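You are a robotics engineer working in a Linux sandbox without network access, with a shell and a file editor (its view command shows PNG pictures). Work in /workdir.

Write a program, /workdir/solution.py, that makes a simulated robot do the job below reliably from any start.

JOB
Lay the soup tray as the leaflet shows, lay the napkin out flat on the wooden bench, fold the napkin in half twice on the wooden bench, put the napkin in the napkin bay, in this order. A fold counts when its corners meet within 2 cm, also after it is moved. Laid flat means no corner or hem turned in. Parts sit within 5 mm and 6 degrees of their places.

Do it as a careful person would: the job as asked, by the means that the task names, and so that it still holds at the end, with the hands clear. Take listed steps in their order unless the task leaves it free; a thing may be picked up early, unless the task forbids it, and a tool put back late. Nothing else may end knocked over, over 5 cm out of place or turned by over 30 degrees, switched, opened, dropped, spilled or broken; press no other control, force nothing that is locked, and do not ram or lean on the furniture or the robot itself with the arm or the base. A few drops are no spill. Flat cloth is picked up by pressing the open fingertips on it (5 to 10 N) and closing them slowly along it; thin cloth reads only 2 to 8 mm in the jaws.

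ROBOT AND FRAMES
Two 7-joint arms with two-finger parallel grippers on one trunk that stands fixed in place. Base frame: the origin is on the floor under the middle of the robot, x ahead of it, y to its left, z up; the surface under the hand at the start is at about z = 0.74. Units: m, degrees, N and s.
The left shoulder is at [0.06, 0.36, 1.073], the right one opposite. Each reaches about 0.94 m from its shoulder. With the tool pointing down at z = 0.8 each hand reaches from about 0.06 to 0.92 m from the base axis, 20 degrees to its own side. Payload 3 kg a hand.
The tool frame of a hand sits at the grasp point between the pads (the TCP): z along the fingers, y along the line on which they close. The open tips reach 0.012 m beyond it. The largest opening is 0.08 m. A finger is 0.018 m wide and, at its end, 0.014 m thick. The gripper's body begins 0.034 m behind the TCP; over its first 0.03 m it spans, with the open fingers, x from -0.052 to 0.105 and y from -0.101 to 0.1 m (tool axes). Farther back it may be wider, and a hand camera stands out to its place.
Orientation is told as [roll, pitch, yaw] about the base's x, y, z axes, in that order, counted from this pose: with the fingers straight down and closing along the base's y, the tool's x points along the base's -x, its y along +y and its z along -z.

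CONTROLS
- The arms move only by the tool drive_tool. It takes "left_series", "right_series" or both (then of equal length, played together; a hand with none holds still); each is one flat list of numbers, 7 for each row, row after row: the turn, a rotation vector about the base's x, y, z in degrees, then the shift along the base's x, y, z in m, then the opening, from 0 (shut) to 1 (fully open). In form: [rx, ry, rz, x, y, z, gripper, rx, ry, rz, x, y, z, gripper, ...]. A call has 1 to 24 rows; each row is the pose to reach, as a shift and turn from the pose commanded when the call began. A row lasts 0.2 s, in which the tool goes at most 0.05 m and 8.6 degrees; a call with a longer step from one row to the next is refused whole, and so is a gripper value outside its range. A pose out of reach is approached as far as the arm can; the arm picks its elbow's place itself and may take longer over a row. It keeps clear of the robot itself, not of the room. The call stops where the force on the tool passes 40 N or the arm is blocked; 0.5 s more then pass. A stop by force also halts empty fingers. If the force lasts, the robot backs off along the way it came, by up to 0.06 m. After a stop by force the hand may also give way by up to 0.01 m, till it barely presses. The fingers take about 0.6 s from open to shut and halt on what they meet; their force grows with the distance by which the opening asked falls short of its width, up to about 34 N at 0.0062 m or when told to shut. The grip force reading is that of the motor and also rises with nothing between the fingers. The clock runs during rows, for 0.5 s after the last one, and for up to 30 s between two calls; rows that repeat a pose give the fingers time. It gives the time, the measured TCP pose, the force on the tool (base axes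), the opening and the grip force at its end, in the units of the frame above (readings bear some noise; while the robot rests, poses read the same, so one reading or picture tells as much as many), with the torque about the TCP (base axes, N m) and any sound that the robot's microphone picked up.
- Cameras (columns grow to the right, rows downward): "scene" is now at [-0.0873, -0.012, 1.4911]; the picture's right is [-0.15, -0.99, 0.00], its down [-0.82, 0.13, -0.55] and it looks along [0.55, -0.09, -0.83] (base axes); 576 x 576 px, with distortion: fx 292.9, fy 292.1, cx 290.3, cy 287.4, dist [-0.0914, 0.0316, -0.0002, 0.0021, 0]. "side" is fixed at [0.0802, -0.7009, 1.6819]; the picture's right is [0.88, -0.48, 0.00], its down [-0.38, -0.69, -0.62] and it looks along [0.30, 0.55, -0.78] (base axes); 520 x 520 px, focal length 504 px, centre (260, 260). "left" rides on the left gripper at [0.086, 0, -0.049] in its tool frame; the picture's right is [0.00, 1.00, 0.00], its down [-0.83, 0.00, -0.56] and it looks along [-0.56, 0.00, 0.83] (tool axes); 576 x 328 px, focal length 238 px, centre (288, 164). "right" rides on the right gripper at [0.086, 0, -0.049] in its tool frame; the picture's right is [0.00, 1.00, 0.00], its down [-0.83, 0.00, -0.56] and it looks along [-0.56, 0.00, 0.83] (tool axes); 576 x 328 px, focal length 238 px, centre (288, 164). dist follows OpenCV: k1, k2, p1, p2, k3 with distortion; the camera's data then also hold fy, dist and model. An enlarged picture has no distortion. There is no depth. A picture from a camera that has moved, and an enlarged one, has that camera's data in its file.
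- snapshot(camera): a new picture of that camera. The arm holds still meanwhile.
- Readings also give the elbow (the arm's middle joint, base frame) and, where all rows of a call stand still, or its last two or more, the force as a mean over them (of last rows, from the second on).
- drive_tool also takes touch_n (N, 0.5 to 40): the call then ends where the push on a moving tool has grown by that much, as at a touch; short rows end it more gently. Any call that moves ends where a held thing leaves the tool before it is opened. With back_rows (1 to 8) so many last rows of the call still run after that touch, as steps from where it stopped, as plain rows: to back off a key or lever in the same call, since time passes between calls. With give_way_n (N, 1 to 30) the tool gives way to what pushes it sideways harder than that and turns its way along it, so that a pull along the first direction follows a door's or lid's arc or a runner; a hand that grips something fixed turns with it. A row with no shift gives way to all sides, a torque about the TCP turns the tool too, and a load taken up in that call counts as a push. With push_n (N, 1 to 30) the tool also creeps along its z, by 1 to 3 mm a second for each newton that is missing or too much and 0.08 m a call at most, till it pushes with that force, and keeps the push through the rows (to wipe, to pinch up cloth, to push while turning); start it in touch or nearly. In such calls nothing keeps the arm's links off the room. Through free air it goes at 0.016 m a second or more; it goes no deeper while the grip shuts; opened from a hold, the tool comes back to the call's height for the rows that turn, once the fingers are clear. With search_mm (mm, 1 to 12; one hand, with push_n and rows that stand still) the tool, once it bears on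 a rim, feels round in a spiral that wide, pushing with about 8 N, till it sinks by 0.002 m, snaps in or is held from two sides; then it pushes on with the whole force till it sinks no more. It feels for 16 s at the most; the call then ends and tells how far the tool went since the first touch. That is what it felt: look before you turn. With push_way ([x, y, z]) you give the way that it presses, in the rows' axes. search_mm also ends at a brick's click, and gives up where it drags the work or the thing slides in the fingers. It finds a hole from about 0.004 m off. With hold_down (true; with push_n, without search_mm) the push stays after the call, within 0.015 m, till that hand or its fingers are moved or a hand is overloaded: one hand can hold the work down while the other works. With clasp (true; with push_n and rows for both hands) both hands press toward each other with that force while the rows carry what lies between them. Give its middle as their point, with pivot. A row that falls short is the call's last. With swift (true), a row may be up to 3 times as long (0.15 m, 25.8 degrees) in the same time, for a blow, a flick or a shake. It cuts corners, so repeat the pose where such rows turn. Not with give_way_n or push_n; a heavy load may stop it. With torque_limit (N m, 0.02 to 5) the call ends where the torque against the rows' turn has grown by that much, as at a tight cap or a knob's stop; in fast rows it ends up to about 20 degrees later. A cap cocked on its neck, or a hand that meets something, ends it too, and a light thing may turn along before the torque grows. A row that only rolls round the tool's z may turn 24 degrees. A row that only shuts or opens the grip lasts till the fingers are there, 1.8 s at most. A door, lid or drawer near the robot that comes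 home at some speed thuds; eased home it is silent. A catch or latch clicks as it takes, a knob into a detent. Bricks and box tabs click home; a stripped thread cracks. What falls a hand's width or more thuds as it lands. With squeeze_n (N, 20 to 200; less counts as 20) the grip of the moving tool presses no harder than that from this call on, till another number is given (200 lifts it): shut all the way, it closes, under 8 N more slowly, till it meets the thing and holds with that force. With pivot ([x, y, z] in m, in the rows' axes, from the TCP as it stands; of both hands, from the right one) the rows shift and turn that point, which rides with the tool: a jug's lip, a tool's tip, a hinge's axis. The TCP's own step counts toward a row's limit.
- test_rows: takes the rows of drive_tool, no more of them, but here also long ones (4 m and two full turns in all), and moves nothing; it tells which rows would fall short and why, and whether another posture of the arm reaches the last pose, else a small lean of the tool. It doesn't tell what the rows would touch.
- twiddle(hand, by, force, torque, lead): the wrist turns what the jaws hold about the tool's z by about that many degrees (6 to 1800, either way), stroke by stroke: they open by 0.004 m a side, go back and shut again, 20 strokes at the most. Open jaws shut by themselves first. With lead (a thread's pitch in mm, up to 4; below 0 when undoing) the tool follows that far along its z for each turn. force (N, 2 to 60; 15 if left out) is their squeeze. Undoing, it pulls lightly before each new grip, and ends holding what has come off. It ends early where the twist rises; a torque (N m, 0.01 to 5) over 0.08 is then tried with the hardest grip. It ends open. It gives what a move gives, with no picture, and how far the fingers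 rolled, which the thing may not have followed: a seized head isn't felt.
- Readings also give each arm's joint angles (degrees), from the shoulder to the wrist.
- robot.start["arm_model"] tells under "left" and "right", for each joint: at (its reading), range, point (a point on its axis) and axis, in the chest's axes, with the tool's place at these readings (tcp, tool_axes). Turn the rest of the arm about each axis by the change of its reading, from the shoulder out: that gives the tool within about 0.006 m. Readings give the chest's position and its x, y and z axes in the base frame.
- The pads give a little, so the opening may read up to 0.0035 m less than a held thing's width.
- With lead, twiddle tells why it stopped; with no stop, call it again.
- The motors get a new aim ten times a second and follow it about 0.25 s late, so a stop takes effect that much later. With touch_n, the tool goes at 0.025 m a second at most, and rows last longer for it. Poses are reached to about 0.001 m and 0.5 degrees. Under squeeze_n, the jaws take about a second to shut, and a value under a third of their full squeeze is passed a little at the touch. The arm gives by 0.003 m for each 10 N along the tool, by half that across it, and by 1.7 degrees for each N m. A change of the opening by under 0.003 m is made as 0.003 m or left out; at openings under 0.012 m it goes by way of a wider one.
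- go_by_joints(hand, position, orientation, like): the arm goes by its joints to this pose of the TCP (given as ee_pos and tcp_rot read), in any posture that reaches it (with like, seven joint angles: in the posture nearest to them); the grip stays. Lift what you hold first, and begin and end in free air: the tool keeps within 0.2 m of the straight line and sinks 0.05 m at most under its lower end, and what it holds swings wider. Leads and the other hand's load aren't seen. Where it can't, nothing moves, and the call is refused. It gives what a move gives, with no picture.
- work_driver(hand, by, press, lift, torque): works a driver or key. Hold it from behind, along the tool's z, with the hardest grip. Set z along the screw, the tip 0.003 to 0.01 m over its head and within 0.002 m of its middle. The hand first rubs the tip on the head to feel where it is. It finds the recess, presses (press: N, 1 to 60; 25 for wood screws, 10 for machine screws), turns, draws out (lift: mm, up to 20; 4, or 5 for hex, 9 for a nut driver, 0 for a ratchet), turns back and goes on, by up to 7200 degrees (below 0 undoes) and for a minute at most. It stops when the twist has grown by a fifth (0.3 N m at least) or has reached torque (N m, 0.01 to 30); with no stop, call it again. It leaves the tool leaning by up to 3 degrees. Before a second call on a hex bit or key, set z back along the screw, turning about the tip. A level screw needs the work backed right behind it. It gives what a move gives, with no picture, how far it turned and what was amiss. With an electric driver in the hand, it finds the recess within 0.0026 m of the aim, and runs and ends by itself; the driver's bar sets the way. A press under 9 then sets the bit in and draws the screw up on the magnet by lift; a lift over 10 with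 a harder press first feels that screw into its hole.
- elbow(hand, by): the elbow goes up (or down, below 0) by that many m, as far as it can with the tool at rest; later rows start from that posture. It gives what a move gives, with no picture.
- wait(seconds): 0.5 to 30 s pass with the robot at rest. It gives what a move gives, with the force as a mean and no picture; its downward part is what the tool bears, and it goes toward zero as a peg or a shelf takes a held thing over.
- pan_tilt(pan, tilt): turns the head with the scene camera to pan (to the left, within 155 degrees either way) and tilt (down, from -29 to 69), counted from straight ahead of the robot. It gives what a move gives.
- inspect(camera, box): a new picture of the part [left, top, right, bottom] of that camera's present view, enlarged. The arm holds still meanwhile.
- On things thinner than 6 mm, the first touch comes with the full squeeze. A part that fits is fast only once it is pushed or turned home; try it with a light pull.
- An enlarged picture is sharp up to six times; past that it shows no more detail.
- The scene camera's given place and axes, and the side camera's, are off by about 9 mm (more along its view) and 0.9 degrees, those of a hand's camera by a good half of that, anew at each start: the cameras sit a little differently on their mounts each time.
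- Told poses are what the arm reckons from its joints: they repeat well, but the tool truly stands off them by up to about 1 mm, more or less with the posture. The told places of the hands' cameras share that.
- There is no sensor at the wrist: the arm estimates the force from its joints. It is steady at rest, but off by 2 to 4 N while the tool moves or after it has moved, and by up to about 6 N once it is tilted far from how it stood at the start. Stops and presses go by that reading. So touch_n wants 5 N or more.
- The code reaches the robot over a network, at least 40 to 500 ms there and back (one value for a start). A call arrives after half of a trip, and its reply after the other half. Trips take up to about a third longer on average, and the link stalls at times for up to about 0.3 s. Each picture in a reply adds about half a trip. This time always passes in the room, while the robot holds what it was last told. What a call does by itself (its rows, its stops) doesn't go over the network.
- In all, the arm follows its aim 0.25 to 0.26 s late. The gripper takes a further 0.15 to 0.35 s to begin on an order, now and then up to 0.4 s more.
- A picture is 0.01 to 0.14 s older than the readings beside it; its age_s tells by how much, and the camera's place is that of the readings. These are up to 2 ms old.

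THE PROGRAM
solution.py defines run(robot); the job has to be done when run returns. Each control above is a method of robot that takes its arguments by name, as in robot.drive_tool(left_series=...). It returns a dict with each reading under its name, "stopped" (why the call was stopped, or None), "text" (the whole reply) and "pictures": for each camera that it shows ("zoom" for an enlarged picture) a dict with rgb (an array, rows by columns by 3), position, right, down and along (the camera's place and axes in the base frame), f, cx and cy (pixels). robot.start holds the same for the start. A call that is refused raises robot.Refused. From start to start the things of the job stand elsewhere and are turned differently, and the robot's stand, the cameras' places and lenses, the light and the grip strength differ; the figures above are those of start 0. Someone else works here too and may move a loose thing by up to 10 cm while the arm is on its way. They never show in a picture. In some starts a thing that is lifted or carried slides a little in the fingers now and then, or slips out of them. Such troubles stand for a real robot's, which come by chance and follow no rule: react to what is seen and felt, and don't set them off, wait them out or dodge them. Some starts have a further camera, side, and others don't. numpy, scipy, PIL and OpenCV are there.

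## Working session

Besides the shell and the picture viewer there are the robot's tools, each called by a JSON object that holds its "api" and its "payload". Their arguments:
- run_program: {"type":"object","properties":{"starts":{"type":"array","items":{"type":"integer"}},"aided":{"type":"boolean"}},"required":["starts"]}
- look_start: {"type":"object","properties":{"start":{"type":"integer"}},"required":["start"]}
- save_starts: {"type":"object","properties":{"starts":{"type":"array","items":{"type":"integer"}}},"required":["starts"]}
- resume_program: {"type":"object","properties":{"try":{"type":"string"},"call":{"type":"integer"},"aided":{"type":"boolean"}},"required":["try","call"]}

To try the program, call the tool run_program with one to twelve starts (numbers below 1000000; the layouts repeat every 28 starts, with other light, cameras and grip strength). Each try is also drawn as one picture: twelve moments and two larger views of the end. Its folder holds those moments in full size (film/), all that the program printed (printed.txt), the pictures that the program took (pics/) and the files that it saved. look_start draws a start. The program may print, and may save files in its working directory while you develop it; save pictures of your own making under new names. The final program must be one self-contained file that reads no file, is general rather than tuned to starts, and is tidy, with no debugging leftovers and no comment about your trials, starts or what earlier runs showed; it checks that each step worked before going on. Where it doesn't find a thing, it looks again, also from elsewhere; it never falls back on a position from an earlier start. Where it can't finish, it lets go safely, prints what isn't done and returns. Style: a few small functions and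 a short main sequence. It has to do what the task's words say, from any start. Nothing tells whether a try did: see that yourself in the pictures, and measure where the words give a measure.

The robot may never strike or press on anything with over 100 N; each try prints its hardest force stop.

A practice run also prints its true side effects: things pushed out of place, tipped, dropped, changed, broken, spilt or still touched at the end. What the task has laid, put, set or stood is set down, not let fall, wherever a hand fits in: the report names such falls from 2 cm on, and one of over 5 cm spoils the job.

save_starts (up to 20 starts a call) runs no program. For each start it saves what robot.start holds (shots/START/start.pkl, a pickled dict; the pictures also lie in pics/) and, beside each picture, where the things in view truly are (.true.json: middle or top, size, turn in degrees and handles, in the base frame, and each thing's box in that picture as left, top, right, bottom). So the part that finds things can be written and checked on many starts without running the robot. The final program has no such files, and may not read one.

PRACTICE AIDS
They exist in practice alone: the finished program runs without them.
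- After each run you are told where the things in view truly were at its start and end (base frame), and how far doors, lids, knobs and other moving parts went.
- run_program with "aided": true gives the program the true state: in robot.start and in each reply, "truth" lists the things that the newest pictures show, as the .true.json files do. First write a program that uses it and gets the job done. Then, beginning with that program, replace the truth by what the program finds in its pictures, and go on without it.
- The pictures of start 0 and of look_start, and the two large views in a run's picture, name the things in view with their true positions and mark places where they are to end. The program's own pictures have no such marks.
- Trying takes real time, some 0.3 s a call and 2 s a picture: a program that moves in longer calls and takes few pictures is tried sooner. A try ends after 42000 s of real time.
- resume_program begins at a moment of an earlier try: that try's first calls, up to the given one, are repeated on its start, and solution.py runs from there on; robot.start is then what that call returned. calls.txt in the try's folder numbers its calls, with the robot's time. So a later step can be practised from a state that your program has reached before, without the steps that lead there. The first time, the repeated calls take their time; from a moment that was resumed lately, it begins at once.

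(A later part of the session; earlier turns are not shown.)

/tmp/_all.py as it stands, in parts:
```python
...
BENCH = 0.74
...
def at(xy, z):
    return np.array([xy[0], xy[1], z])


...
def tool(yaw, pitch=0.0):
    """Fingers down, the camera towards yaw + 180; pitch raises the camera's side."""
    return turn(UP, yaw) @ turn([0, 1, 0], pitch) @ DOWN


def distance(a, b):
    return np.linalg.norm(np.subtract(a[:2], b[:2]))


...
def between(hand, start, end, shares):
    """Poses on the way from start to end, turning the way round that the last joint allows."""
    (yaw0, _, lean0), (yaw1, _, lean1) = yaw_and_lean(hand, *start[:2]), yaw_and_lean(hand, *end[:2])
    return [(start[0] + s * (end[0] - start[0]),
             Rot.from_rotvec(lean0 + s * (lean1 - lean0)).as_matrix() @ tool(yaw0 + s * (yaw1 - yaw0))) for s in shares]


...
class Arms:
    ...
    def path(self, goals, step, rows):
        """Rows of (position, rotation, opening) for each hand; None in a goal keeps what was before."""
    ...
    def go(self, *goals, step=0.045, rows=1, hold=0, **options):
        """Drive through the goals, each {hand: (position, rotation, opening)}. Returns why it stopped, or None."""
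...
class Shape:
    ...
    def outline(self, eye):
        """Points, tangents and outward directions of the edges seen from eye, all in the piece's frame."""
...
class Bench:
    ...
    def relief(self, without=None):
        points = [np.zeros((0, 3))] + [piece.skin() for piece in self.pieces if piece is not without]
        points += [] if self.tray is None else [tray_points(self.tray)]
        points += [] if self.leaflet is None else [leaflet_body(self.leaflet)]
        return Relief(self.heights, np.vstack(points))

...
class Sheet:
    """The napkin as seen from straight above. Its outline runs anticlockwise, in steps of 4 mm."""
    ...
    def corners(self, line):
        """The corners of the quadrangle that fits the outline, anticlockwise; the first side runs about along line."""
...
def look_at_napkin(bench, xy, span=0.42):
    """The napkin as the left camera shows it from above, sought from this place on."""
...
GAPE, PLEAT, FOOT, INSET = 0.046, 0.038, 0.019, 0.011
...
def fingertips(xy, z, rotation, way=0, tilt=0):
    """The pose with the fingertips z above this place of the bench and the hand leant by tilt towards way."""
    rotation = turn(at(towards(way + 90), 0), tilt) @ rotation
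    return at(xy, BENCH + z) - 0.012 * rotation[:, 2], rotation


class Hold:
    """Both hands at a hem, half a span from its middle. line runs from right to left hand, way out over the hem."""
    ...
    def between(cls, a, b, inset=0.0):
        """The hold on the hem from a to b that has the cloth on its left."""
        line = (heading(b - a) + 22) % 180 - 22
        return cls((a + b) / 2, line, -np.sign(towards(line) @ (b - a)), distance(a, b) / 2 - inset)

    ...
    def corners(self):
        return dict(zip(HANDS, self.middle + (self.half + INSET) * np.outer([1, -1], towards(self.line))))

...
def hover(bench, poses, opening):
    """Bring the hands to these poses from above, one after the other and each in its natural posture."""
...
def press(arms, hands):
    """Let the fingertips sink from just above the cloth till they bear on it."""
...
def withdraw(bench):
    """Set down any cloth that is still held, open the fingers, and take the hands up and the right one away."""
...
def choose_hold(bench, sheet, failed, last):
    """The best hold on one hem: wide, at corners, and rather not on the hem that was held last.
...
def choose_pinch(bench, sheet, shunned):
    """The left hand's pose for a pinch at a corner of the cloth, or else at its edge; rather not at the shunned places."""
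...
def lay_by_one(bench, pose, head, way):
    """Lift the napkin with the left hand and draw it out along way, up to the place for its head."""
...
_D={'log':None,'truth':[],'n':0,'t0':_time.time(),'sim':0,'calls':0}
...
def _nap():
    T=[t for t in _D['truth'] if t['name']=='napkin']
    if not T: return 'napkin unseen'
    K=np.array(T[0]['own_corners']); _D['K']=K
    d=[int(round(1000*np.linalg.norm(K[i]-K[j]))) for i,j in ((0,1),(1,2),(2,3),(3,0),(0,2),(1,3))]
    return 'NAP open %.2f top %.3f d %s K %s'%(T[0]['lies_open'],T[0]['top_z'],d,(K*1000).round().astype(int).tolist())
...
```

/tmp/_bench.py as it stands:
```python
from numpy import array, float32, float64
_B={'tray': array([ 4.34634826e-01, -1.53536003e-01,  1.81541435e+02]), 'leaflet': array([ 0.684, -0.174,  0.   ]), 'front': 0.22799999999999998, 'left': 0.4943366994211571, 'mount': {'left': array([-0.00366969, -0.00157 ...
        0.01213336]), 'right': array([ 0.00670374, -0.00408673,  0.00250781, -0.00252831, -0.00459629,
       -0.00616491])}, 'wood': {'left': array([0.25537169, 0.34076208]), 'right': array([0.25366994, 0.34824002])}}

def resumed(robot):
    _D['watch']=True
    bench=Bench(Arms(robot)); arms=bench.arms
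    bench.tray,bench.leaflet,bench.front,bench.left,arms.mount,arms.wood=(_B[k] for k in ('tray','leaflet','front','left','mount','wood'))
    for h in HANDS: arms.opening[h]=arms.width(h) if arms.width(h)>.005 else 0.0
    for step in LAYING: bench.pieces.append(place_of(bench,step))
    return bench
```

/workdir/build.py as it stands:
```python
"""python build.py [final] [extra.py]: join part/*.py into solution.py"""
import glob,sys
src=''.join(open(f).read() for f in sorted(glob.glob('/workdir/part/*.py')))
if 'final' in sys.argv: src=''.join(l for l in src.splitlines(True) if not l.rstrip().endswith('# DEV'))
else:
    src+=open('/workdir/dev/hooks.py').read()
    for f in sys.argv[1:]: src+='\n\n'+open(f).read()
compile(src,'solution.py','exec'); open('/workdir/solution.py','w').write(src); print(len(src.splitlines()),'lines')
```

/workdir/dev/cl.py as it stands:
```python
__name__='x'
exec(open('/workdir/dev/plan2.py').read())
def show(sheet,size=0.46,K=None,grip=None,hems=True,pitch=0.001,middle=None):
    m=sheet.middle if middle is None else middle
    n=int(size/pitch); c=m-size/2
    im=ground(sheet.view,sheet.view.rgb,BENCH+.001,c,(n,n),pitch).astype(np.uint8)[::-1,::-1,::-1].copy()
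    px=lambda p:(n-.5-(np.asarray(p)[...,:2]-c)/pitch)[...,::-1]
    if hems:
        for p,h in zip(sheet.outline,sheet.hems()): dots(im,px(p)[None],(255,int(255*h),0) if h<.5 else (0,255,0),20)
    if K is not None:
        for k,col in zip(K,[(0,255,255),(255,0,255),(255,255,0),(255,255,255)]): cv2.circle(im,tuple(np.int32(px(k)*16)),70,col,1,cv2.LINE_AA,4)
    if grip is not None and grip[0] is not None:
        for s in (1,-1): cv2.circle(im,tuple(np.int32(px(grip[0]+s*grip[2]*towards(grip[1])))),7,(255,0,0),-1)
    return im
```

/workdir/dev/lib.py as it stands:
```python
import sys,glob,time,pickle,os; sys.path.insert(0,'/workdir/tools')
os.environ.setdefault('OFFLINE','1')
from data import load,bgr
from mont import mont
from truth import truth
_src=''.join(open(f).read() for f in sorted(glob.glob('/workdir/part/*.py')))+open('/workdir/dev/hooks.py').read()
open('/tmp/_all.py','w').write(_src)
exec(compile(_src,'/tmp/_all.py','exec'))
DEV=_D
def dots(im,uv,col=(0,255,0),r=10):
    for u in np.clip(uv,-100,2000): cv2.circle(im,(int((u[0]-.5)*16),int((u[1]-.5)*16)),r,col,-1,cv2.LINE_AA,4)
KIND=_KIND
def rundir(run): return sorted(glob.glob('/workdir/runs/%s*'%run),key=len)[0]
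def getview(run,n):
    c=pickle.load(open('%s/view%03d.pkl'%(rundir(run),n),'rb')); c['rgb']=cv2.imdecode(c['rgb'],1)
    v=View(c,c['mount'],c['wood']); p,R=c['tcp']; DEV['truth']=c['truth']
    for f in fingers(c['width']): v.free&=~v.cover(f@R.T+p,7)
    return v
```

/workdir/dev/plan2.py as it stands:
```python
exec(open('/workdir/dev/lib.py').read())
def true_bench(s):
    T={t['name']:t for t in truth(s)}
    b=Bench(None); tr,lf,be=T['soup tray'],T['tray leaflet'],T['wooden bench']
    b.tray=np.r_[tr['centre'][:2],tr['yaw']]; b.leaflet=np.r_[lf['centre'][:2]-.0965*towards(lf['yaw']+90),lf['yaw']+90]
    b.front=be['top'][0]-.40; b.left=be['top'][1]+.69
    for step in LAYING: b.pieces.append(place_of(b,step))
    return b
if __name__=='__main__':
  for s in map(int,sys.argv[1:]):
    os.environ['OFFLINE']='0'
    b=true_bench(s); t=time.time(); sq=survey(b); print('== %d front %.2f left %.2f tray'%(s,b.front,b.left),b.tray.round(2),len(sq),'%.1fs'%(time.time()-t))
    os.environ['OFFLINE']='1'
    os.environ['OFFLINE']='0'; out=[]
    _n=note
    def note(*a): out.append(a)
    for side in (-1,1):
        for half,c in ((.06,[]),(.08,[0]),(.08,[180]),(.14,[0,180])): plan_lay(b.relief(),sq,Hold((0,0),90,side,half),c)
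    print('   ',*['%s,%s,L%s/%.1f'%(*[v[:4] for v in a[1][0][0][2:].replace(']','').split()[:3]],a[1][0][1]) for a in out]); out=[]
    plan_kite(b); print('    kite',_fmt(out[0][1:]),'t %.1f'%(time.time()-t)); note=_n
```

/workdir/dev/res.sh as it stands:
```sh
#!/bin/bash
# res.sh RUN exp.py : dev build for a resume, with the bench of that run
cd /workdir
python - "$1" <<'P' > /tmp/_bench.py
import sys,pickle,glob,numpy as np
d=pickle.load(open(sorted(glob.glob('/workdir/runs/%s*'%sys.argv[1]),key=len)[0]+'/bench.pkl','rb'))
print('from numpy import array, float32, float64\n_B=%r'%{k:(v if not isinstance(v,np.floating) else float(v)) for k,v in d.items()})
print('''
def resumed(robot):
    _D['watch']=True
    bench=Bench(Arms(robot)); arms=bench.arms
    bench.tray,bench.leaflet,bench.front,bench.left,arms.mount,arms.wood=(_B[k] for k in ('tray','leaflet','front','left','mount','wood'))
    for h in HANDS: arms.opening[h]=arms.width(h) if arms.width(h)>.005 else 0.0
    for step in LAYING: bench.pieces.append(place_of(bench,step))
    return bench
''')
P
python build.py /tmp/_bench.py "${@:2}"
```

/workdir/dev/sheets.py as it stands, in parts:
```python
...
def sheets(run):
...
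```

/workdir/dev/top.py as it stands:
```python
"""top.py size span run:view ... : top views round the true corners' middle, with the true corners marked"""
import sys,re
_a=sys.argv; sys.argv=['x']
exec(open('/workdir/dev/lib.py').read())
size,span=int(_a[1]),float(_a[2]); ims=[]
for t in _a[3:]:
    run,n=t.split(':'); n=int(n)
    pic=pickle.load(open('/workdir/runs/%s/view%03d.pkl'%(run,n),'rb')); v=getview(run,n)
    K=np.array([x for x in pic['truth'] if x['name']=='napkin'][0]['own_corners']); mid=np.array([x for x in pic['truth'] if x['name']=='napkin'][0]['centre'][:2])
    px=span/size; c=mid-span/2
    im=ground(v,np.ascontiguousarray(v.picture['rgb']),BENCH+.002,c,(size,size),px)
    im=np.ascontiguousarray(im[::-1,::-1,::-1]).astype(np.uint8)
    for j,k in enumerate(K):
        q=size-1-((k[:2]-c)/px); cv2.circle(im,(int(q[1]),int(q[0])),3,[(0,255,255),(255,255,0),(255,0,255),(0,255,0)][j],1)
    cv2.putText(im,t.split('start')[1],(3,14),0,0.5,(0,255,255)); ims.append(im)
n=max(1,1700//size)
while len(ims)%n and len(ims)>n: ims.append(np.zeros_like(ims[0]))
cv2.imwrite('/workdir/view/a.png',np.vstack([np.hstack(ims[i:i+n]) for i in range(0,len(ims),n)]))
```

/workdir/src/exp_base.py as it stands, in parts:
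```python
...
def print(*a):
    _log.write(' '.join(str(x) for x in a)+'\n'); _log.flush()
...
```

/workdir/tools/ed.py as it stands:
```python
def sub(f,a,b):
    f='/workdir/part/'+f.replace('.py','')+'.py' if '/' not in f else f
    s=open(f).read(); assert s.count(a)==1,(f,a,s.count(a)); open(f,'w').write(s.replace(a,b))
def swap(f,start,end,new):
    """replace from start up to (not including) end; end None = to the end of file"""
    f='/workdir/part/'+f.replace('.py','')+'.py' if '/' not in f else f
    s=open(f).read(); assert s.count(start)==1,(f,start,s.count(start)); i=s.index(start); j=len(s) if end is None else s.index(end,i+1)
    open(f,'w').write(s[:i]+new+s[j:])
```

```bash
cd /workdir && python - <<'P'
import sys; sys.path.insert(0,'/workdir/tools')
from ed import sub,swap
sub('80_holding','max(0.445 - near, 0)','max(0.475 - near, 0)')
P
python dev/plan2.py $(seq 0 27) 2>&1 | paste - - - | sed 's/  */ /g' | cut -c1-250
```

```text
== 0 front 0.23 left 0.59 tray [ 0.44 -0.11 179. ] 260 0.6s	 0.61,0.26,L90/1.1 0.59,0.26,L80/9.6 0.61,0.25,L100/0.3 0.67,0.18,L50/1.2 0.47,0.40,L50/10.3 0.46,0.42,L20/7.6 0.48,0.41,L30/9.3 0.44,0.38,L50/1.2	 kite (([0.59 0.42] 60) 0) t 7.2
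== 1 front 0.23 left 0.49 tray [ 0.44 -0.15 -178. ] 161 0.4s	 0.60,0.26,L100/0.3 0.66,0.24,L90/3.8 0.62,0.23,L110/0.1 0.68,0.18,L60/1.2 0.50,0.35,L10/1.7 0.48,0.39,L20/1.5 0.52,0.34,L10/6.3 0.43,0.33,L60/1.2	 kite (([0.59 0.44] 60) 0) t 5.2
== 2 front 0.28 left 0.59 tray [ 0.45 -0.13 -90. ] 73 0.2s	 0.61,0.26,L90/1.3 0.63,0.26,L90/8.2 0.61,0.20,L90/1.2 0.68,0.28,L60/1.7 0.46,0.36,L0/15.1 0.51,0.36,L0/6.0 0.43,0.43,L60/18.4 0.43,0.43,L60/1.5	 kite (([0.59 0.42] 60) 0) t 2.7
== 3 front 0.28 left 0.54 tray [ 0.49 -0.07 -87. ] 73 0.2s	 0.63,0.28,L90/1.5 0.61,0.34,L90/12.4 0.63,0.22,L90/0.7 0.73,0.28,L80/3.4 0.49,0.28,L70/12.6 0.46,0.36,L70/14.9 0.49,0.30,L70/9.6 0.46,0.36,L80/4.4	 kite (([0.59 0.43] 50) 0.04077) t 2.7
== 4 front 0.23 left 0.59 tray [ 0.41 -0.07 -90. ] 178 0.4s	 0.61,0.28,L90/2.7 0.61,0.31,L60/10.4 0.61,0.27,L100/0.9 0.67,0.23,L50/1.7 0.47,0.40,L50/10.3 0.45,0.46,L60/10.8 0.46,0.41,L40/10.3 0.41,0.41,L70/1.6	 kite (([0.62 0.42] 50) 0.0292) t 5.4
== 5 front 0.23 left 0.59 tray [ 0.42 -0.1 -95. ] 77 0.2s	 0.59,0.30,L100/8.9 0.58,0.31,L90/10.3 0.59,0.32,L100/6.0 0.58,0.28,L60/4.8 0.41,0.44,L40/24.2 0.40,0.48,L60/18.8 0.41,0.44,L40/26.4 0.38,0.43,L60/11.5	 kite (([0.59 0.45] 60) 0.01624) t 2.3
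== 6 front 0.23 left 0.59 tray [ 0.45 -0.08 -97. ] 200 0.5s	 0.63,0.28,L90/1.5 0.59,0.31,L80/10.0 0.63,0.22,L90/0.7 0.68,0.23,L60/1.2 0.48,0.38,L60/10.1 0.46,0.39,L70/10.4 0.48,0.41,L30/9.3 0.43,0.38,L60/1.2	 kite (([0.62 0.42] 50) 0.0292) t 6.2
== 7 front 0.23 left 0.49 tray [ 0.43 -0.23 174. ] 154 0.4s	 0.60,0.26,L100/0.3 0.61,0.14,L80/5.0 0.59,0.20,L100/0.2 0.64,0.13,L50/1.2 0.51,0.25,L-10/4.4 0.49,0.28,L0/1.9 0.45,0.36,L30/10.1 0.42,0.33,L50/1.3	 kite (([0.59 0.44] 60) 0) t 4.9
== 8 front 0.28 left 0.54 tray [ 0.48 -0.12 -167. ] 170 0.4s	 0.61,0.23,L90/0.7 0.61,0.29,L90/10.0 0.64,0.22,L100/0.3 0.68,0.23,L60/1.2 0.50,0.38,L10/3.6 0.51,0.39,L10/7.1 0.51,0.36,L40/5.1 0.43,0.38,L60/1.2	 kite (([0.59 0.43] 60) 0) t 5.9
== 9 front 0.23 left 0.54 tray [ 0.44 -0.14 -97. ] 160 0.4s	 0.60,0.28,L100/1.4 0.59,0.26,L80/9.6 0.59,0.22,L100/0.2 0.68,0.17,L40/1.5 0.48,0.38,L30/10.2 0.45,0.40,L50/10.0 0.50,0.40,L20/9.2 0.48,0.39,L40/1.2	 kite (([0.59 0.43] 60) 0) t 4.8
== 10 front 0.23 left 0.59 tray [ 0.43 -0.05 -79. ] 121 0.3s	 0.58,0.33,L100/3.7 0.59,0.36,L80/10.8 0.61,0.27,L100/1.1 0.66,0.28,L60/2.8 0.47,0.43,L50/10.7 0.45,0.46,L60/10.8 0.46,0.41,L40/10.3 0.51,0.44,L40/2.3	 kite (([0.59 0.45] 50) 0.2213) t 3.8
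== 11 front 0.23 left 0.69 tray [ 0.44 0.07 -75. ] 74 0.2s	 0.67,0.27,L50/16.2 0.68,0.29,L50/22.4 0.68,0.29,L50/14.4 0.67,0.40,L70/11.7 0.44,0.44,L60/16.9 0.45,0.45,L60/18.7 0.45,0.45,L60/10.7 0.48,0.51,L60/5.9	 kite (([0.5 0.61] 70) 16.44) t 2.1
== 12 front 0.23 left 0.59 tray [ 0.43 -0.07 5. ] 159 0.4s	 0.58,0.31,L100/2.2 0.61,0.31,L60/10.4 0.61,0.27,L100/0.9 0.67,0.23,L50/1.7 0.44,0.43,L50/13.3 0.43,0.46,L60/11.8 0.48,0.43,L30/11.5 0.48,0.44,L40/2.1	 kite (([0.59 0.45] 60) 0.01624) t 4.5
== 13 front 0.23 left 0.59 tray [ 0.46 -0.02 87. ] 85 0.2s	 0.68,0.25,L90/6.9 0.62,0.36,L70/10.9 0.69,0.25,L80/5.2 0.75,0.28,L70/2.6 0.45,0.43,L60/12.0 0.46,0.38,L70/15.1 0.45,0.38,L60/11.1 0.46,0.38,L70/1.6	 kite (([0.62 0.48] 50) 1.436) t 2.7
== 14 front 0.28 left 0.54 tray [ 0.49 -0.16 -99. ] 203 0.5s	 0.63,0.26,L100/0.6 0.66,0.26,L90/6.3 0.64,0.22,L100/0.3 0.67,0.18,L50/1.2 0.51,0.37,L30/7.4 0.51,0.39,L20/3.4 0.53,0.38,L30/4.9 0.44,0.38,L50/1.2	 kite (([0.59 0.43] 60) 0) t 6.4
== 15 front 0.23 left 0.59 tray [ 0.43 -0.02 180. ] 98 0.3s	 0.66,0.28,L90/7.0 0.59,0.36,L80/10.8 0.66,0.27,L90/3.8 0.58,0.30,L80/4.8 0.43,0.43,L60/15.6 0.44,0.41,L70/17.9 0.42,0.35,L70/16.6 0.44,0.41,L70/4.8	 kite (([0.65 0.39] 30) 1.211) t 3.1
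== 16 front 0.28 left 0.64 tray [ 0.48 -0.08 -89. ] 250 0.6s	 0.61,0.28,L90/2.7 0.66,0.31,L60/10.7 0.64,0.27,L100/1.5 0.68,0.26,L60/1.3 0.47,0.43,L50/10.7 0.45,0.46,L60/10.8 0.45,0.41,L50/10.2 0.43,0.41,L60/1.2	 kite (([0.62 0.41] 50) 0.02016) t 7.2
== 17 front 0.23 left 0.59 tray [ 0.42 -0.02 -96. ] 89 0.3s	 0.66,0.25,L90/4.8 0.59,0.36,L80/10.8 0.66,0.27,L90/2.2 0.71,0.26,L60/1.7 0.45,0.43,L60/12.0 0.45,0.41,L60/15.3 0.45,0.38,L50/9.7 0.45,0.41,L60/1.4	 kite (([0.62 0.48] 50) 1.436) t 3.1
== 18 front 0.23 left 0.59 tray [ 0.43 -0.03 -179. ] 100 0.3s	 0.64,0.28,L100/7.1 0.61,0.33,L60/10.6 0.63,0.27,L90/4.5 0.68,0.26,L60/1.3 0.45,0.43,L60/12.0 0.45,0.46,L60/10.8 0.42,0.38,L60/14.7 0.43,0.41,L60/1.2	 kite (([0.59 0.45] 50) 0.2213) t 3.2
== 19 front 0.28 left 0.49 tray [ 0.49 -0.17 -96. ] 207 0.5s	 0.63,0.26,L100/0.6 0.68,0.24,L90/2.3 0.64,0.20,L100/0.2 0.76,0.13,L60/1.1 0.50,0.35,L10/1.5 0.54,0.36,L10/2.2 0.55,0.33,L20/2.5 0.50,0.28,L60/0.9	 kite (([0.59 0.44] 60) 0) t 7.4
== 20 front 0.23 left 0.59 tray [ 0.4 -0.1 -90. ] 216 0.5s	 0.60,0.31,L100/1.2 0.61,0.28,L60/9.9 0.61,0.25,L100/0.3 0.67,0.21,L50/1.4 0.47,0.43,L50/10.7 0.45,0.43,L60/10.6 0.48,0.41,L30/9.3 0.47,0.43,L50/1.6	 kite (([0.59 0.45] 60) 0.01624) t 6.1
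== 21 front 0.23 left 0.59 tray [ 0.45 -0.05 100. ] 130 0.3s	 0.62,0.25,L100/3.9 0.61,0.33,L60/10.6 0.61,0.27,L100/1.1 0.73,0.28,L60/2.3 0.48,0.38,L60/10.1 0.50,0.43,L60/12.9 0.45,0.38,L50/9.7 0.48,0.41,L60/1.6	 kite (([0.59 0.45] 50) 0.2213) t 4.0
== 22 front 0.28 left 0.59 tray [ 0.48 -0.1 107. ] 227 0.5s	 0.63,0.28,L90/1.5 0.66,0.31,L60/10.7 0.64,0.25,L100/0.7 0.72,0.23,L70/1.9 0.50,0.37,L40/8.8 0.46,0.39,L70/10.4 0.51,0.38,L40/6.2 0.44,0.33,L70/1.4	 kite (([0.59 0.39] 50) 0.006841) t 6.9
== 23 front 0.28 left 0.54 tray [ 0.48 -0.16 105. ] 252 0.6s	 0.63,0.23,L100/0.3 0.62,0.29,L100/7.0 0.64,0.17,L100/0.2 0.68,0.23,L60/1.2 0.50,0.35,L10/1.5 0.51,0.36,L10/1.6 0.50,0.26,L50/3.4 0.43,0.38,L60/1.2	 kite (([0.59 0.43] 60) 0) t 8.3
== 24 front 0.23 left 0.49 tray [ 0.44 -0.14 -82. ] 103 0.3s	 0.60,0.26,L100/0.3 0.59,0.29,L80/9.7 0.59,0.20,L100/0.2 0.68,0.18,L60/1.2 0.50,0.38,L10/3.4 0.49,0.39,L10/4.7 0.52,0.37,L10/7.5 0.43,0.33,L60/1.2	 kite (([0.59 0.44] 60) 0) t 3.9
== 25 front 0.28 left 0.54 tray [ 0.5 -0.09 95. ] 95 0.3s	 0.63,0.28,L90/2.2 0.67,0.31,L70/10.8 0.64,0.27,L100/1.2 0.70,0.30,L80/3.9 0.48,0.38,L60/10.1 0.50,0.43,L60/12.9 0.47,0.33,L60/9.6 0.43,0.36,L80/4.6	 kite (([0.59 0.43] 60) 0) t 3.1
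== 26 front 0.23 left 0.59 tray [ 0.42 -0.04 -83. ] 108 0.3s	 0.66,0.25,L90/4.5 0.56,0.39,L90/13.0 0.66,0.27,L90/1.9 0.68,0.26,L60/1.3 0.45,0.43,L60/12.0 0.45,0.46,L60/10.8 0.45,0.38,L50/9.7 0.43,0.41,L60/1.2	 kite (([0.65 0.39] 30) 1.211) t 3.6
== 27 front 0.23 left 0.54 tray [ 0.41 -0.15 -89. ] 232 0.5s	 0.60,0.28,L100/0.6 0.59,0.29,L100/8.7 0.59,0.17,L100/0.2 0.68,0.14,L40/1.2 0.53,0.38,L30/9.7 0.49,0.36,L10/1.7 0.50,0.35,L20/7.2 0.48,0.37,L40/1.2	 kite (([0.59 0.43] 60) 0) t 6.9
```

```bash
cd /workdir && cat > dev/t27.py <<'E'
import sys; A=sys.argv[1:]; sys.argv=sys.argv[:1]
import os; os.environ['OFFLINE']='0'
exec(open('/workdir/dev/sheets.py').read())
_he=hold_effort; got=[]
def note(*a):
    if a[0]=='choice': got.append(a)
for run in sorted(os.path.basename(r) for r in glob.glob('/workdir/runs/%s_start*'%A[0])):
    b=true_bench(int(run.split('start')[1])%28); s=run.split('_')[1]
    S=[d for d in sheets(run) if d['share']>0.06]
    for d in S[1:]:
        if d['share']>0.9 or d['grip'] is None: continue
        sh=Sheet(getview(run,d['n']),d['mid'],BENCH+.001)
        hold_effort=_he; c=choose_hold(b,sh,[],None); v=got[-1][1]
        hold_effort=lambda r,h:0; c2=choose_hold(b,sh,[],None); v2=got[-1][1]
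        s+=' v%d(%.2f) %.2f/%.2f%s'%(d['n'],d['share'],v,v2,'*e%.0f'%_he(b.relief(),c2[0]) if v2>v+0.07 else '')
    print(s)
E
python dev/t27.py 073
```

```text
start0 v12(0.30) 0.14/0.16 v13(0.35) 0.12/0.17 v14(0.35) 0.23/0.24 v15(0.71) 0.28/0.38*e19 v35(0.25) 0.04/0.04 v36(0.27) 0.04/0.09
start1 v12(0.44) 0.16/0.22 v13(0.81) 0.35/0.40 v31(0.25) 0.04/0.04 v32(0.34) 0.05/0.05 v33(0.31) 0.04/0.04 v34(0.25) 0.07/0.07
start11 v12(0.35) 0.08/0.12 v13(0.37) 0.04/0.23*e43 v14(0.37) 0.04/0.14*e33 v15(0.48) 0.08/0.17*e25 v16(0.71) 0.24/0.28 v20(0.21) 0.04/0.04 v21(0.35) 0.04/0.04 v22(0.32) 0.04/0.04 v23(0.27) 0.04/0.04 v24(0.30) 0.04/0.04 v25(0.36) 0.04/0.09 v26(0.26) 0.04/0.04
start12 v12(0.38) 0.04/0.04 v13(0.36) 0.15/0.16 v14(0.77) 0.29/0.42*e6 v24(0.25) 0.04/0.04 v25(0.34) 0.04/0.04 v26(0.41) 0.09/0.17*e32 v27(0.39) 0.29/0.29 v28(0.84) 0.29/0.42*e42
start13 v12(0.53) 0.24/0.26 v13(0.69) 0.27/0.42*e7 v25(0.89) 0.37/0.44
start15 v12(0.24) 0.04/0.04 v13(0.48) 0.26/0.28 v14(0.79) 0.20/0.43*e40
start20 v12(0.41) 0.26/0.26 v13(0.39) 0.07/0.16*e25 v14(0.32) 0.18/0.18 v15(0.53) 0.22/0.34*e16 v16(0.56) 0.26/0.26 v17(0.63) 0.28/0.28 v18(0.56) 0.22/0.44*e8 v19(0.60) 0.40/0.43
start21 v12(0.51) 0.09/0.24*e19 v13(0.52) 0.20/0.31*e19 v14(0.72) 0.10/0.29*e22 v15(0.60) 0.05/0.22*e26 v16(0.35) 0.04/0.08 v17(0.24) 0.04/0.04 v18(0.32) 0.04/0.04 v19(0.35) 0.05/0.08 v20(0.49) 0.18/0.19 v21(0.76) 0.18/0.33*e109 v22(0.85) 0.34/0.35
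start22 v12(0.59) 0.06/0.20*e32 v14(0.77) 0.26/0.32 v15(0.64) 0.28/0.35 v16(0.73) 0.14/0.35*e11 v17(0.61) 0.18/0.27*e7 v18(0.84) 0.35/0.35
start3 v12(0.44) 0.13/0.26*e8 v13(0.81) 0.35/0.44*e3 v30(0.50) 0.37/0.37 v31(0.64) 0.43/0.44
start5 v12(0.36) 0.19/0.21 v13(0.47) 0.10/0.16 v14(0.32) 0.04/0.12*e21 v15(0.32) 0.09/0.14 v16(0.34) 0.07/0.13 v17(0.42) 0.04/0.14*e61 v18(0.34) 0.04/0.16*e32 v19(0.29) 0.15/0.16 v20(0.45) 0.11/0.28*e36
start7 v12(0.26) 0.10/0.10 v13(0.33) 0.11/0.25*e27 v14(0.34) 0.25/0.26 v15(0.85) 0.34/0.35 v16(0.82) 0.28/0.28
```

```bash
cd /workdir && cat > dev/exp/e78.py <<'E'
def sl(bench,start,end,spin,yaw=0,gap=0.076):
    arms=bench.arms; start,end=np.array(start),np.array(end)
    hover(bench,{"left":fingertips(start,0.02,tool(yaw-spin/2))},gap); press(arms,["left"])
    z=arms.pose("left")[0][2]
    arms.go({"left":(at(end,z),tool(yaw+spin/2))},rows=int(max(distance(start,end)/0.015,abs(spin)/6))+1,hold=2,push_n=7)
    withdraw(bench); s=look_at_napkin(bench,end); print(_D['n'],s.share,_nap()); return s
def run(robot):
    bench=resumed(robot); arms=bench.arms
    s=sl(bench,(0.6,0.25),(0.58,0.32),70,-30)
    s=sl(bench,s.middle+[-0.02,-0.06],s.middle+[-0.02,-0.16],0,-30)
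    h=Hold.between(*s.corners(90)[:2],INSET); c=s.corners(90)
    h=min((Hold.between(c[k-1]*.75+c[k]*.25,c[k]*.8+c[k-1]*.2) for k in range(4)),key=lambda h:hold_effort(bench.relief(),h))
    pose=choose_pinch(bench,s,[]); lay_by_one(bench,pose,np.array([0.7,0.4]),50); withdraw(bench)
    s=look_at_napkin(bench,(0.58,0.28)); print(_D['n'],s.share,_nap())
    m=s.outline.mean(0); s=sl(bench,m,m+[0.0,0.03],60,-30)
    m=s.outline.mean(0); s=sl(bench,m,m+[0.05,-0.09],0,-30)
E
bash dev/res.sh 073_start1 dev/exp/e78.py
```

```text
1989 lines
```

{"api": "resume_program", "payload": {"try": "073_start1", "call": 131, "aided": true}}

```text
start 1: the program crashed; ended at 343 s after 27 calls; force stops 0; side effects: napkin is still touched; picture: runs/078_start1/film.png
truly, at the start (base frame, m): soup tray middle [0.436, -0.153, 0.751], turned -178.0 degrees; straw bowl stand middle [0.281, -0.448, 0.762], turned -131.0 degrees; clay soup bowl middle [0.294, -0.688, 0.777], turned -140.0 degrees; soup bowl lid middle [0.443, -0.563, 0.771], turned -90.0 degrees; sauce dish middle [0.644, -0.555, 0.757], turned 13.0 degrees; sauce dish middle [0.577, -0.662, 0.767], turned 66.0 degrees; sauce dish middle [0.498, -0.635, 0.767], turned -90.0 degrees; cork coaster middle [0.43, -0.409, 0.754], turned 9.0 degrees; red clay tumbler middle [0.518, -0.459, 0.786], turned -90.0 degrees; salt shaker middle [0.656, -0.468, 0.769], turned -126.0 degrees; napkin middle [0.785, 0.268, 0.756], its own corners [[0.752, 0.24, 0.741], [0.739, 0.266, 0.772], [0.724, 0.328, 0.741], [0.876, 0.213, 0.741]], 28% lying open; wooden bench top [0.63, -0.2, 0.74], turned -90.0 degrees; napkin bay top [0.497, -0.105, 0.746], turned -178.0 degrees; tray leaflet middle [0.78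, -0.171, 0.873], turned -90.0 degrees; table ware board middle [0.44, -0.545, 0.745], turned -90.0 degrees
truly, at the end (base frame, m): soup tray middle [0.436, -0.153, 0.751], turned -178.0 degrees; straw bowl stand middle [0.281, -0.448, 0.762], turned -131.0 degrees; clay soup bowl middle [0.294, -0.688, 0.777], turned -140.0 degrees; soup bowl lid middle [0.443, -0.563, 0.771], turned -90.0 degrees; sauce dish middle [0.644, -0.555, 0.757], turned 13.0 degrees; sauce dish middle [0.577, -0.662, 0.767], turned 66.0 degrees; sauce dish middle [0.498, -0.635, 0.767], turned -90.0 degrees; cork coaster middle [0.43, -0.409, 0.754], turned 9.0 degrees; red clay tumbler middle [0.518, -0.459, 0.786], turned -90.0 degrees; salt shaker middle [0.656, -0.468, 0.769], turned -126.0 degrees; napkin middle [0.585, 0.228, 0.744], its own corners [[0.456, 0.095, 0.74], [0.74, 0.104, 0.741], [0.689, 0.401, 0.741], [0.472, 0.371, 0.741]], 82% lying open; wooden bench top [0.63, -0.2, 0.74], turned -90.0 degrees; napkin bay top [0.497, -0.105, 0.746], turned -178.0 degrees; tray leaflet middle [0.78, -0.171, 0.873], turned -90.0 degrees
1 0.7396555555555557 NAP open 0.73 top 0.772 d [262, 276, 196, 306, 383, 354] K [[441, 185, 741], [703, 170, 741], [722, 445, 741], [529, 478, 741]]
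2 0.8444444444444447 NAP open 0.83 top 0.768 d [302, 300, 206, 304, 409, 373] K [[444, 79, 741], [744, 111, 741], [690, 406, 741], [486, 380, 741]]
Traceback (most recent call last):
  File "solution.py", line 1986, in run
    pose=choose_pinch(bench,s,[]); lay_by_one(bench,pose,np.array([0.7,0.4]),50); withdraw(bench)
                                   ~~~~~~~~~~^^^^^^^^^^^^^^^^^^^^^^^^^^^^^^^^^^^
  File "solution.py", line 1620, in lay_by_one
    pinch(arms, ["left"], np.zeros(2))
    ~~~~~^^^^^^^^^^^^^^^^^^^^^^^^^^^^^
  File "solution.py", line 1401, in pinch
    require(not arms.misses, "the fingers missed the napkin")
    ~~~~~~~^^^^^^^^^^^^^^^^^^^^^^^^^^^^^^^^^^^^^^^^^^^^^^^^^^
  File "solution.py", line 23, in require
    raise Unfinished(trouble)
<run_path>.Unfinished: the fingers missed the napkin
```

```bash
cd /workdir && python dev/top.py 500 0.5 078_start1:1 078_start1:2 >/dev/null; tail -12 runs/078_start1/log.txt | cut -c1-220
```

```text
  view 2 left [17 35.4 -2.1 65.3 9.9 110.5 16.2]
 sheet v2 share 0.844 whole 1 [0.5934 0.2393] NAP open 0.83 top 0.768 d [302, 300, 206, 304, 409, 373] K [[444, 79, 741], [744, 111, 741], [690, 406, 741], [486, 380, 741]]
by one -1.873 ([0.47 0.0984] 0)
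  go t=330.9 r=58   (l [0.4702 0.0993 0.9098] [-0.2 0.4 -32.6] err 0.9 [0.9 -1 -0.9] 0.04 0.1)
repose left [0.47 0.0984 0.91] (26.6 4.7 5.9 139.7 -0.7 35.6 0.4)
  go t=333.7 r=60   (l [0.4692 0.0985 0.7685] [-0.1 0 -32.6] err 1 [-0.4 -1.3 -1.4] 0.04 0)
  go t=335.4 r=64  {'push_n': 7} (l [0.4699 0.0983 0.754] [-0.1 0 -32.6] err 14.5 [-0.9 0 3.9] 0.04 0)
  go t=336.7 r=67  {'push_n': 9} (l [0.4706 0.098 0.7537] [-0.1 -0.1 -32.6] err 0.8 [-0.4 0.5 8.3] 0.04 0)
  go t=339.7 r=74  {'push_n': 9} (l [0.4708 0.097 0.7538] [0 -0.5 -32.7] err 1 [-0.4 -4.3 8] 0.0075 2.4)
  go t=341.0 r=78   (l [0.4704 0.0968 0.7539] [0.3 -0.3 -32.7] err 1 [1 -2.7 6] 0 7.8)
  go t=342.5 r=81   (l [0.4702 0.0981 0.7541] [0.3 -0.2 -32.7] err 2.2 [0.9 -3.6 1.8] 0 7.6)
  pinched (0 0.078) NAP open 0.82 top 0.765 d [284, 301, 219, 276, 385, 378] K [[456, 95, 740], [740, 104, 741], [689, 401, 741], [472, 371, 741]]
```

View /workdir/view/a.png

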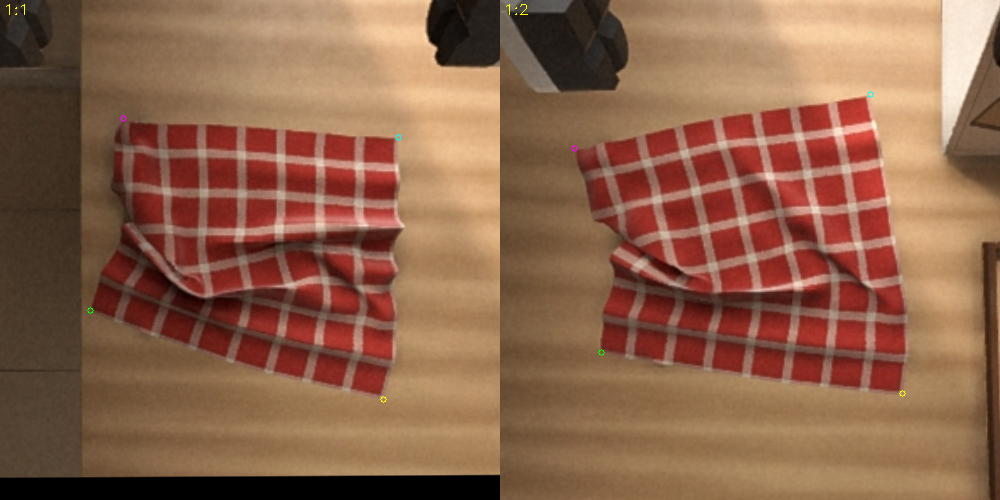

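```bash
cd /workdir
cat part/60_laying.py
```

```text
# ---------------------------------------------------------------- laying the tray

# The width of what the pads hold of each piece, and where they may hold it: how high above the foot, how far off the axis.
WIDTHS = {"coaster": 0.058, "stand": 0.007, "bowl": 0.007, "lid": 0.026, "dish": 0.051, "shaker": 0.034, "tumbler": 0.055}
HOLDS = {"coaster": [(0.0135, 0), (0.016, 0)], "stand": [(0.021, 0.0415), (0.021, -0.0415)], "bowl": [(0.053, 0.048), (0.053, -0.048)],
         "lid": [(0.036, 0)], "dish": [(0.028, 0)], "shaker": [(0.030, 0), (0.020, 0)], "tumbler": [(0.055, 0), (0.040, 0)]}
BOWL_WALL_SLOPE = 5
# The leaflet's steps: the piece, the ring that it goes in or over, and the height of its foot above the tray's floor.
LAYING = [("coaster", "coaster", 0), ("stand", "stand", 0), ("bowl", "stand", 0.0045), ("lid", "stand", 0.0605),
          ("dish", "dish 1", 0), ("dish", "dish 2", 0), ("dish", "dish 3", 0), ("shaker", "shaker", 0), ("tumbler", "coaster", 0.010)]


def place_of(bench, step):
    """The piece as it is to stand: over its ring, drawn a little towards what it stands on."""
    kind, ring, height = step
    middle = on_tray(bench.tray, RINGS[ring])
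    below = [p.middle[:2] for p in bench.pieces if p.kind != kind and p.lowest() < FLOOR + height and distance(p.middle, middle) < 0.005]
    return Piece(kind, at(np.mean([middle] + below[-1:], axis=0), FLOOR + height + SHAPES[kind].height / 2))


def is_in_place(piece, place):
    return piece.kind == place.kind and np.linalg.norm(piece.middle - place.middle) < 0.004 and piece.tilt() < 4.5


def grip_pose(piece, hold, lean, spin):
    """The tool's pose with its pads on the piece, turned by spin round its axis and by lean round the closing line."""
    height, offset = hold
    level = piece.axes @ tool(spin)
    rotation = level @ turn([1, 0, 0], np.sign(offset) * BOWL_WALL_SLOPE * (piece.kind == "bowl")) @ turn([0, 1, 0], lean)
    return piece.level(height) + offset * level[:, 1] - 0.005 * rotation[:, 2], rotation


def best_spin(relief, piece, hold, lean, play):
    """The cost, pose and opening of the best way round to hold the piece like this."""
    best = (np.inf, None, None)
    for spin in range(0, 360, 6):
        position, rotation = grip_pose(piece, hold, lean, spin)
        slope, steep = abs(angle(rotation[:, 1], UP) - 90), angle(rotation[:, 2], -UP)
        if slope < 20 and steep < 52:
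            effort = max(strain("right", position + height * UP, rotation) for height in (0, 0.02))
            for gap in play:
                opening = min(WIDTHS[piece.kind] + gap, FULLY_OPEN)
                cost = relief.crowding(hand_points(opening) @ rotation.T + position) + (play[0] - gap) / 0.008
                cost += 2 * effort ** 2 + 20 * (effort > 1) + slope / 8 + (steep / 30) ** 2
                cost += abs(np.subtract(*yaw_and_lean("right", position, rotation)[:2])) / 300
                best = min(best, (cost, (position, rotation), opening), key=lambda option: option[0])
    return best


def plan_move(bench, piece, places, leans):
    """The cheapest way to take the piece to one of these (cost, place): cost, grip, opening, place and last pose."""
    relief, holds, best = bench.relief(without=piece), HOLDS[piece.kind], (40,)
    grips = [(*best_spin(relief, piece, hold, lean, (0.018, 0.010)), hold, lean) for hold in holds for lean in leans]
    for cost, grip, opening, hold, lean in sorted(grips, key=lambda option: option[0]):
        cost += hold[0] != holds[0][0]
        for extra, place in places:
            if cost + extra < best[0]:
                more, pose, _ = best_spin(relief, place, hold, lean, (0.009,))
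                best = min(best, (cost + extra + more, grip, opening, place, pose), key=lambda plan: plan[0])
    return best


def spare_places(bench, piece):
    """Free places, each with its cost, where the piece can be stood up, stood up all but a little, or laid down anew."""
    relief, places = bench.relief(without=piece), []
    for spot in [*bench.vacated, at(on_tray(bench.tray, BAY), FLOOR)]:
        axes = [(0, UP)] + [(tip / 6, turn(at(towards(a), 0), tip) @ UP) for tip in (8, 16) for a in range(0, 360, 45)]
        axes += [(13, turn(UP, a) @ piece.axis) for a in range(0, 360, 45) if distance(piece.middle, spot) > 0.05]
        for cost, axis in axes:
            place = Piece(piece.kind, spot, axis)
            place = Piece(piece.kind, spot + (spot[2] - place.lowest()) * UP, axis)
            if relief.rise(place.skin() + 0.005 * UP)[2] < 0:
                places.append((cost, place))
    return sorted(places, key=lambda option: option[0])


def choose_move(bench, piece, place):
    plan = plan_move(bench, piece, [(0, place)], range(-36, 37, 6) if piece.tilt() > 30 else (0, -12, 12, -24, 24))
    if plan[0] > 12:
        plan = min(plan, plan_move(bench, piece, spare_places(bench, piece), range(-132, 133, 12)), key=lambda plan: plan[0])
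    note("plan", piece.kind, plan[0], plan[1:] and (plan[1][0], yaw_and_lean("right", *plan[1]), plan[2], plan[3].middle, plan[3].tilt(), yaw_and_lean("right", *plan[4])))  # DEV
    if plan[0] > 24:
        raise Unfinished(f"there is no room to take hold of the {piece.kind}")
    return plan[1:]


def close_view(bench, piece, rotation):
    """Look at the piece from close by, with the hand turned as for the grip."""
    yaw = yaw_and_lean("right", piece.middle, rotation)[0]
    span = 0.13 + piece.shape.radius
    poses = [viewpoint(piece.middle, span, yaw, slant) for slant in (25, 15, 35, 5, 45)]
    relief = bench.relief()
    pose = min(poses, key=lambda pose: max(stretch("right", *pose), 0.75) + relief.crowding(hand_points(FULLY_OPEN) @ pose[1].T + pose[0]))
    lift = max(0, relief.rise(hand_points(FULLY_OPEN) @ pose[1].T + pose[0])[-1] + 0.016)
    bench.travel("right", pose[0] + lift * UP, pose[1], FULLY_OPEN)
    return bench.arms.look("right")


def descend(arms, hand, position, rotation, beyond=0.0):
    """Go gently down to this pose, or till something is touched. Returns how far above it the tool stopped."""
    arms.go({hand: (position - beyond * UP, rotation)}, step=0.002 if beyond else 0.005, touch_n=7)
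    return arms.pose(hand)[0][2] - position[2]


def has_hold(arms, kind):
    return abs(arms.width("right") - WIDTHS[kind] + 0.001) < min(0.006, 0.6 * WIDTHS[kind])


def let_go(arms, opening):
    """Open the fingers and draw them up clear of the piece."""
    position, rotation = arms.pose("right")
    arms.go({"right": (position, rotation, opening)}, rows=2, hold=2)
    arms.go({"right": (position + 0.025 * unit(UP - (UP @ rotation[:, 1]) * rotation[:, 1]), rotation)}, step=0.015)


def pick(bench, piece, grip, opening):
    """Take hold of the piece, and tell whether that worked."""
    arms, (position, rotation) = bench.arms, grip
    way_in = unit(UP - (UP @ rotation[:, 1]) * rotation[:, 1])
    depth = (piece.skin() @ way_in).max() - position @ way_in + 0.02
    bench.travel("right", *eased("right", position + (depth + 0.015) * way_in, rotation), opening)
    arms.go({"right": (position + 0.02 * way_in, rotation, opening)}, step=0.02, touch_n=8)
    if not arms.is_at("right", position + 0.02 * way_in, rotation) or descend(arms, "right", position, rotation) > 0.005:
        let_go(arms, opening)
        return False
    held = piece.within(position + rotation @ ((arms.pose("right")[0] - position) @ rotation * [1, 0, 1]), rotation)
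    arms.go({"right": (None, None, WIDTHS[piece.kind] + 0.004)})
    arms.shut(["right"])
    note("gripped", piece.kind, arms.width("right"), arms.state["right_grip_force"])  # DEV
    if not has_hold(arms, piece.kind):
        let_go(arms, opening)
        return False
    bench.pieces.remove(piece)
    bench.held = held
    if piece.kind == "lid" and piece.tilt() < 1 and not bench.is_on_tray(piece.middle):
        bench.vacated.append(piece.level(0))
    return True


def pose_for(held, place, rotation):
    """The tool's pose, turned about like this, that has the held piece in this place."""
    rotation = swing(rotation @ held.axis, place.axis) @ rotation
    return place.middle - rotation @ held.middle, rotation


def put(bench, place, rotation):
    """Carry the held piece to its place, by the tray as seen on arrival, and set it down.

    Returns the piece as it should stand now, or None if it was lost, and whether it went all the way down.
    """
    arms, held, goes_on_tray = bench.arms, bench.held, bench.is_on_tray(place.middle)
    for _ in range(3):
        position, rotation = pose_for(held, place, rotation)
        bench.travel("right", *eased("right", position + 0.06 * UP, rotation))
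        before = bench.tray
        if goes_on_tray and has_hold(arms, held.kind):
            bench.follow_tray(bench.look("right"))
            place = moved_with(place, before, bench.tray)
        if not has_hold(arms, held.kind):
            bench.held = None
            return None, False
        if distance(before, bench.tray) < 0.01:
            break
    position, rotation = pose_for(held, place, rotation)
    arms.go({"right": (position + 0.025 * UP, rotation)}, step=0.02, hold=1, touch_n=8)
    short = descend(arms, "right", position, rotation, 0.004)
    note("set down", held.kind, short, arms.pose("right")[0] - position)  # DEV
    bench.held, lost = None, not has_hold(arms, held.kind)
    let_go(arms, min(WIDTHS[held.kind] + 0.009, FULLY_OPEN))
    if 1 < place.tilt() < 30:
        return Piece(place.kind, at(place.level(0), place.lowest() + place.shape.height / 2)), False
    return place, abs(short) < 0.0025 and place.tilt() < 1 and not lost


def move_piece(bench, piece, place):
    """One try at taking the piece to its place. Afterwards the bench knows where it is."""
    grip, *_ = choose_move(bench, piece, place)
    piece = bench.refresh(piece, close_view(bench, piece, grip[1]))
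    if not piece:
        return
    grip, opening, target, (_, rotation) = choose_move(bench, piece, place)
    if not pick(bench, piece, grip, opening):
        return bench.measure(piece)
    placed, seated = put(bench, target, rotation)
    if not placed:
        return bench.find_pieces((bench.arms.pose("right")[0] + piece.middle) / 2)
    bench.pieces.append(placed)
    seen = seated and bench.seen_again(placed, close_view(bench, placed, rotation))
    if seen and distance(seen.middle, placed.middle) < 0.003:
        bench.pieces[-1] = seen
    else:
        bench.measure(placed)


def lay_piece(bench, step):
    """One step of the leaflet, tried till the piece is seen in its place."""
    def nearest():
        earlier = [place_of(bench, other) for other in LAYING[:LAYING.index(step)] if other[0] == step[0]]
        loose = [p for p in bench.pieces if p.kind == step[0] and all(distance(p.middle, q.middle) > 0.015 for q in earlier)]
        return min(loose, key=lambda piece: distance(piece.middle, place_of(bench, step).middle))

    for tries in itertools.count():
        if is_in_place(nearest(), place_of(bench, step)):
            return
        if tries == 10:
            raise Unfinished(f"the {step[0]} could not be put in its place")
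        bench.check_pieces(bench.view("right", nearest().middle, 0.33, 20, 5), [p for p in bench.pieces if not bench.is_on_tray(p.middle)])
        move_piece(bench, nearest(), place_of(bench, step))


def lay_tray(bench):
    for step in LAYING:
        lay_piece(bench, step)
```

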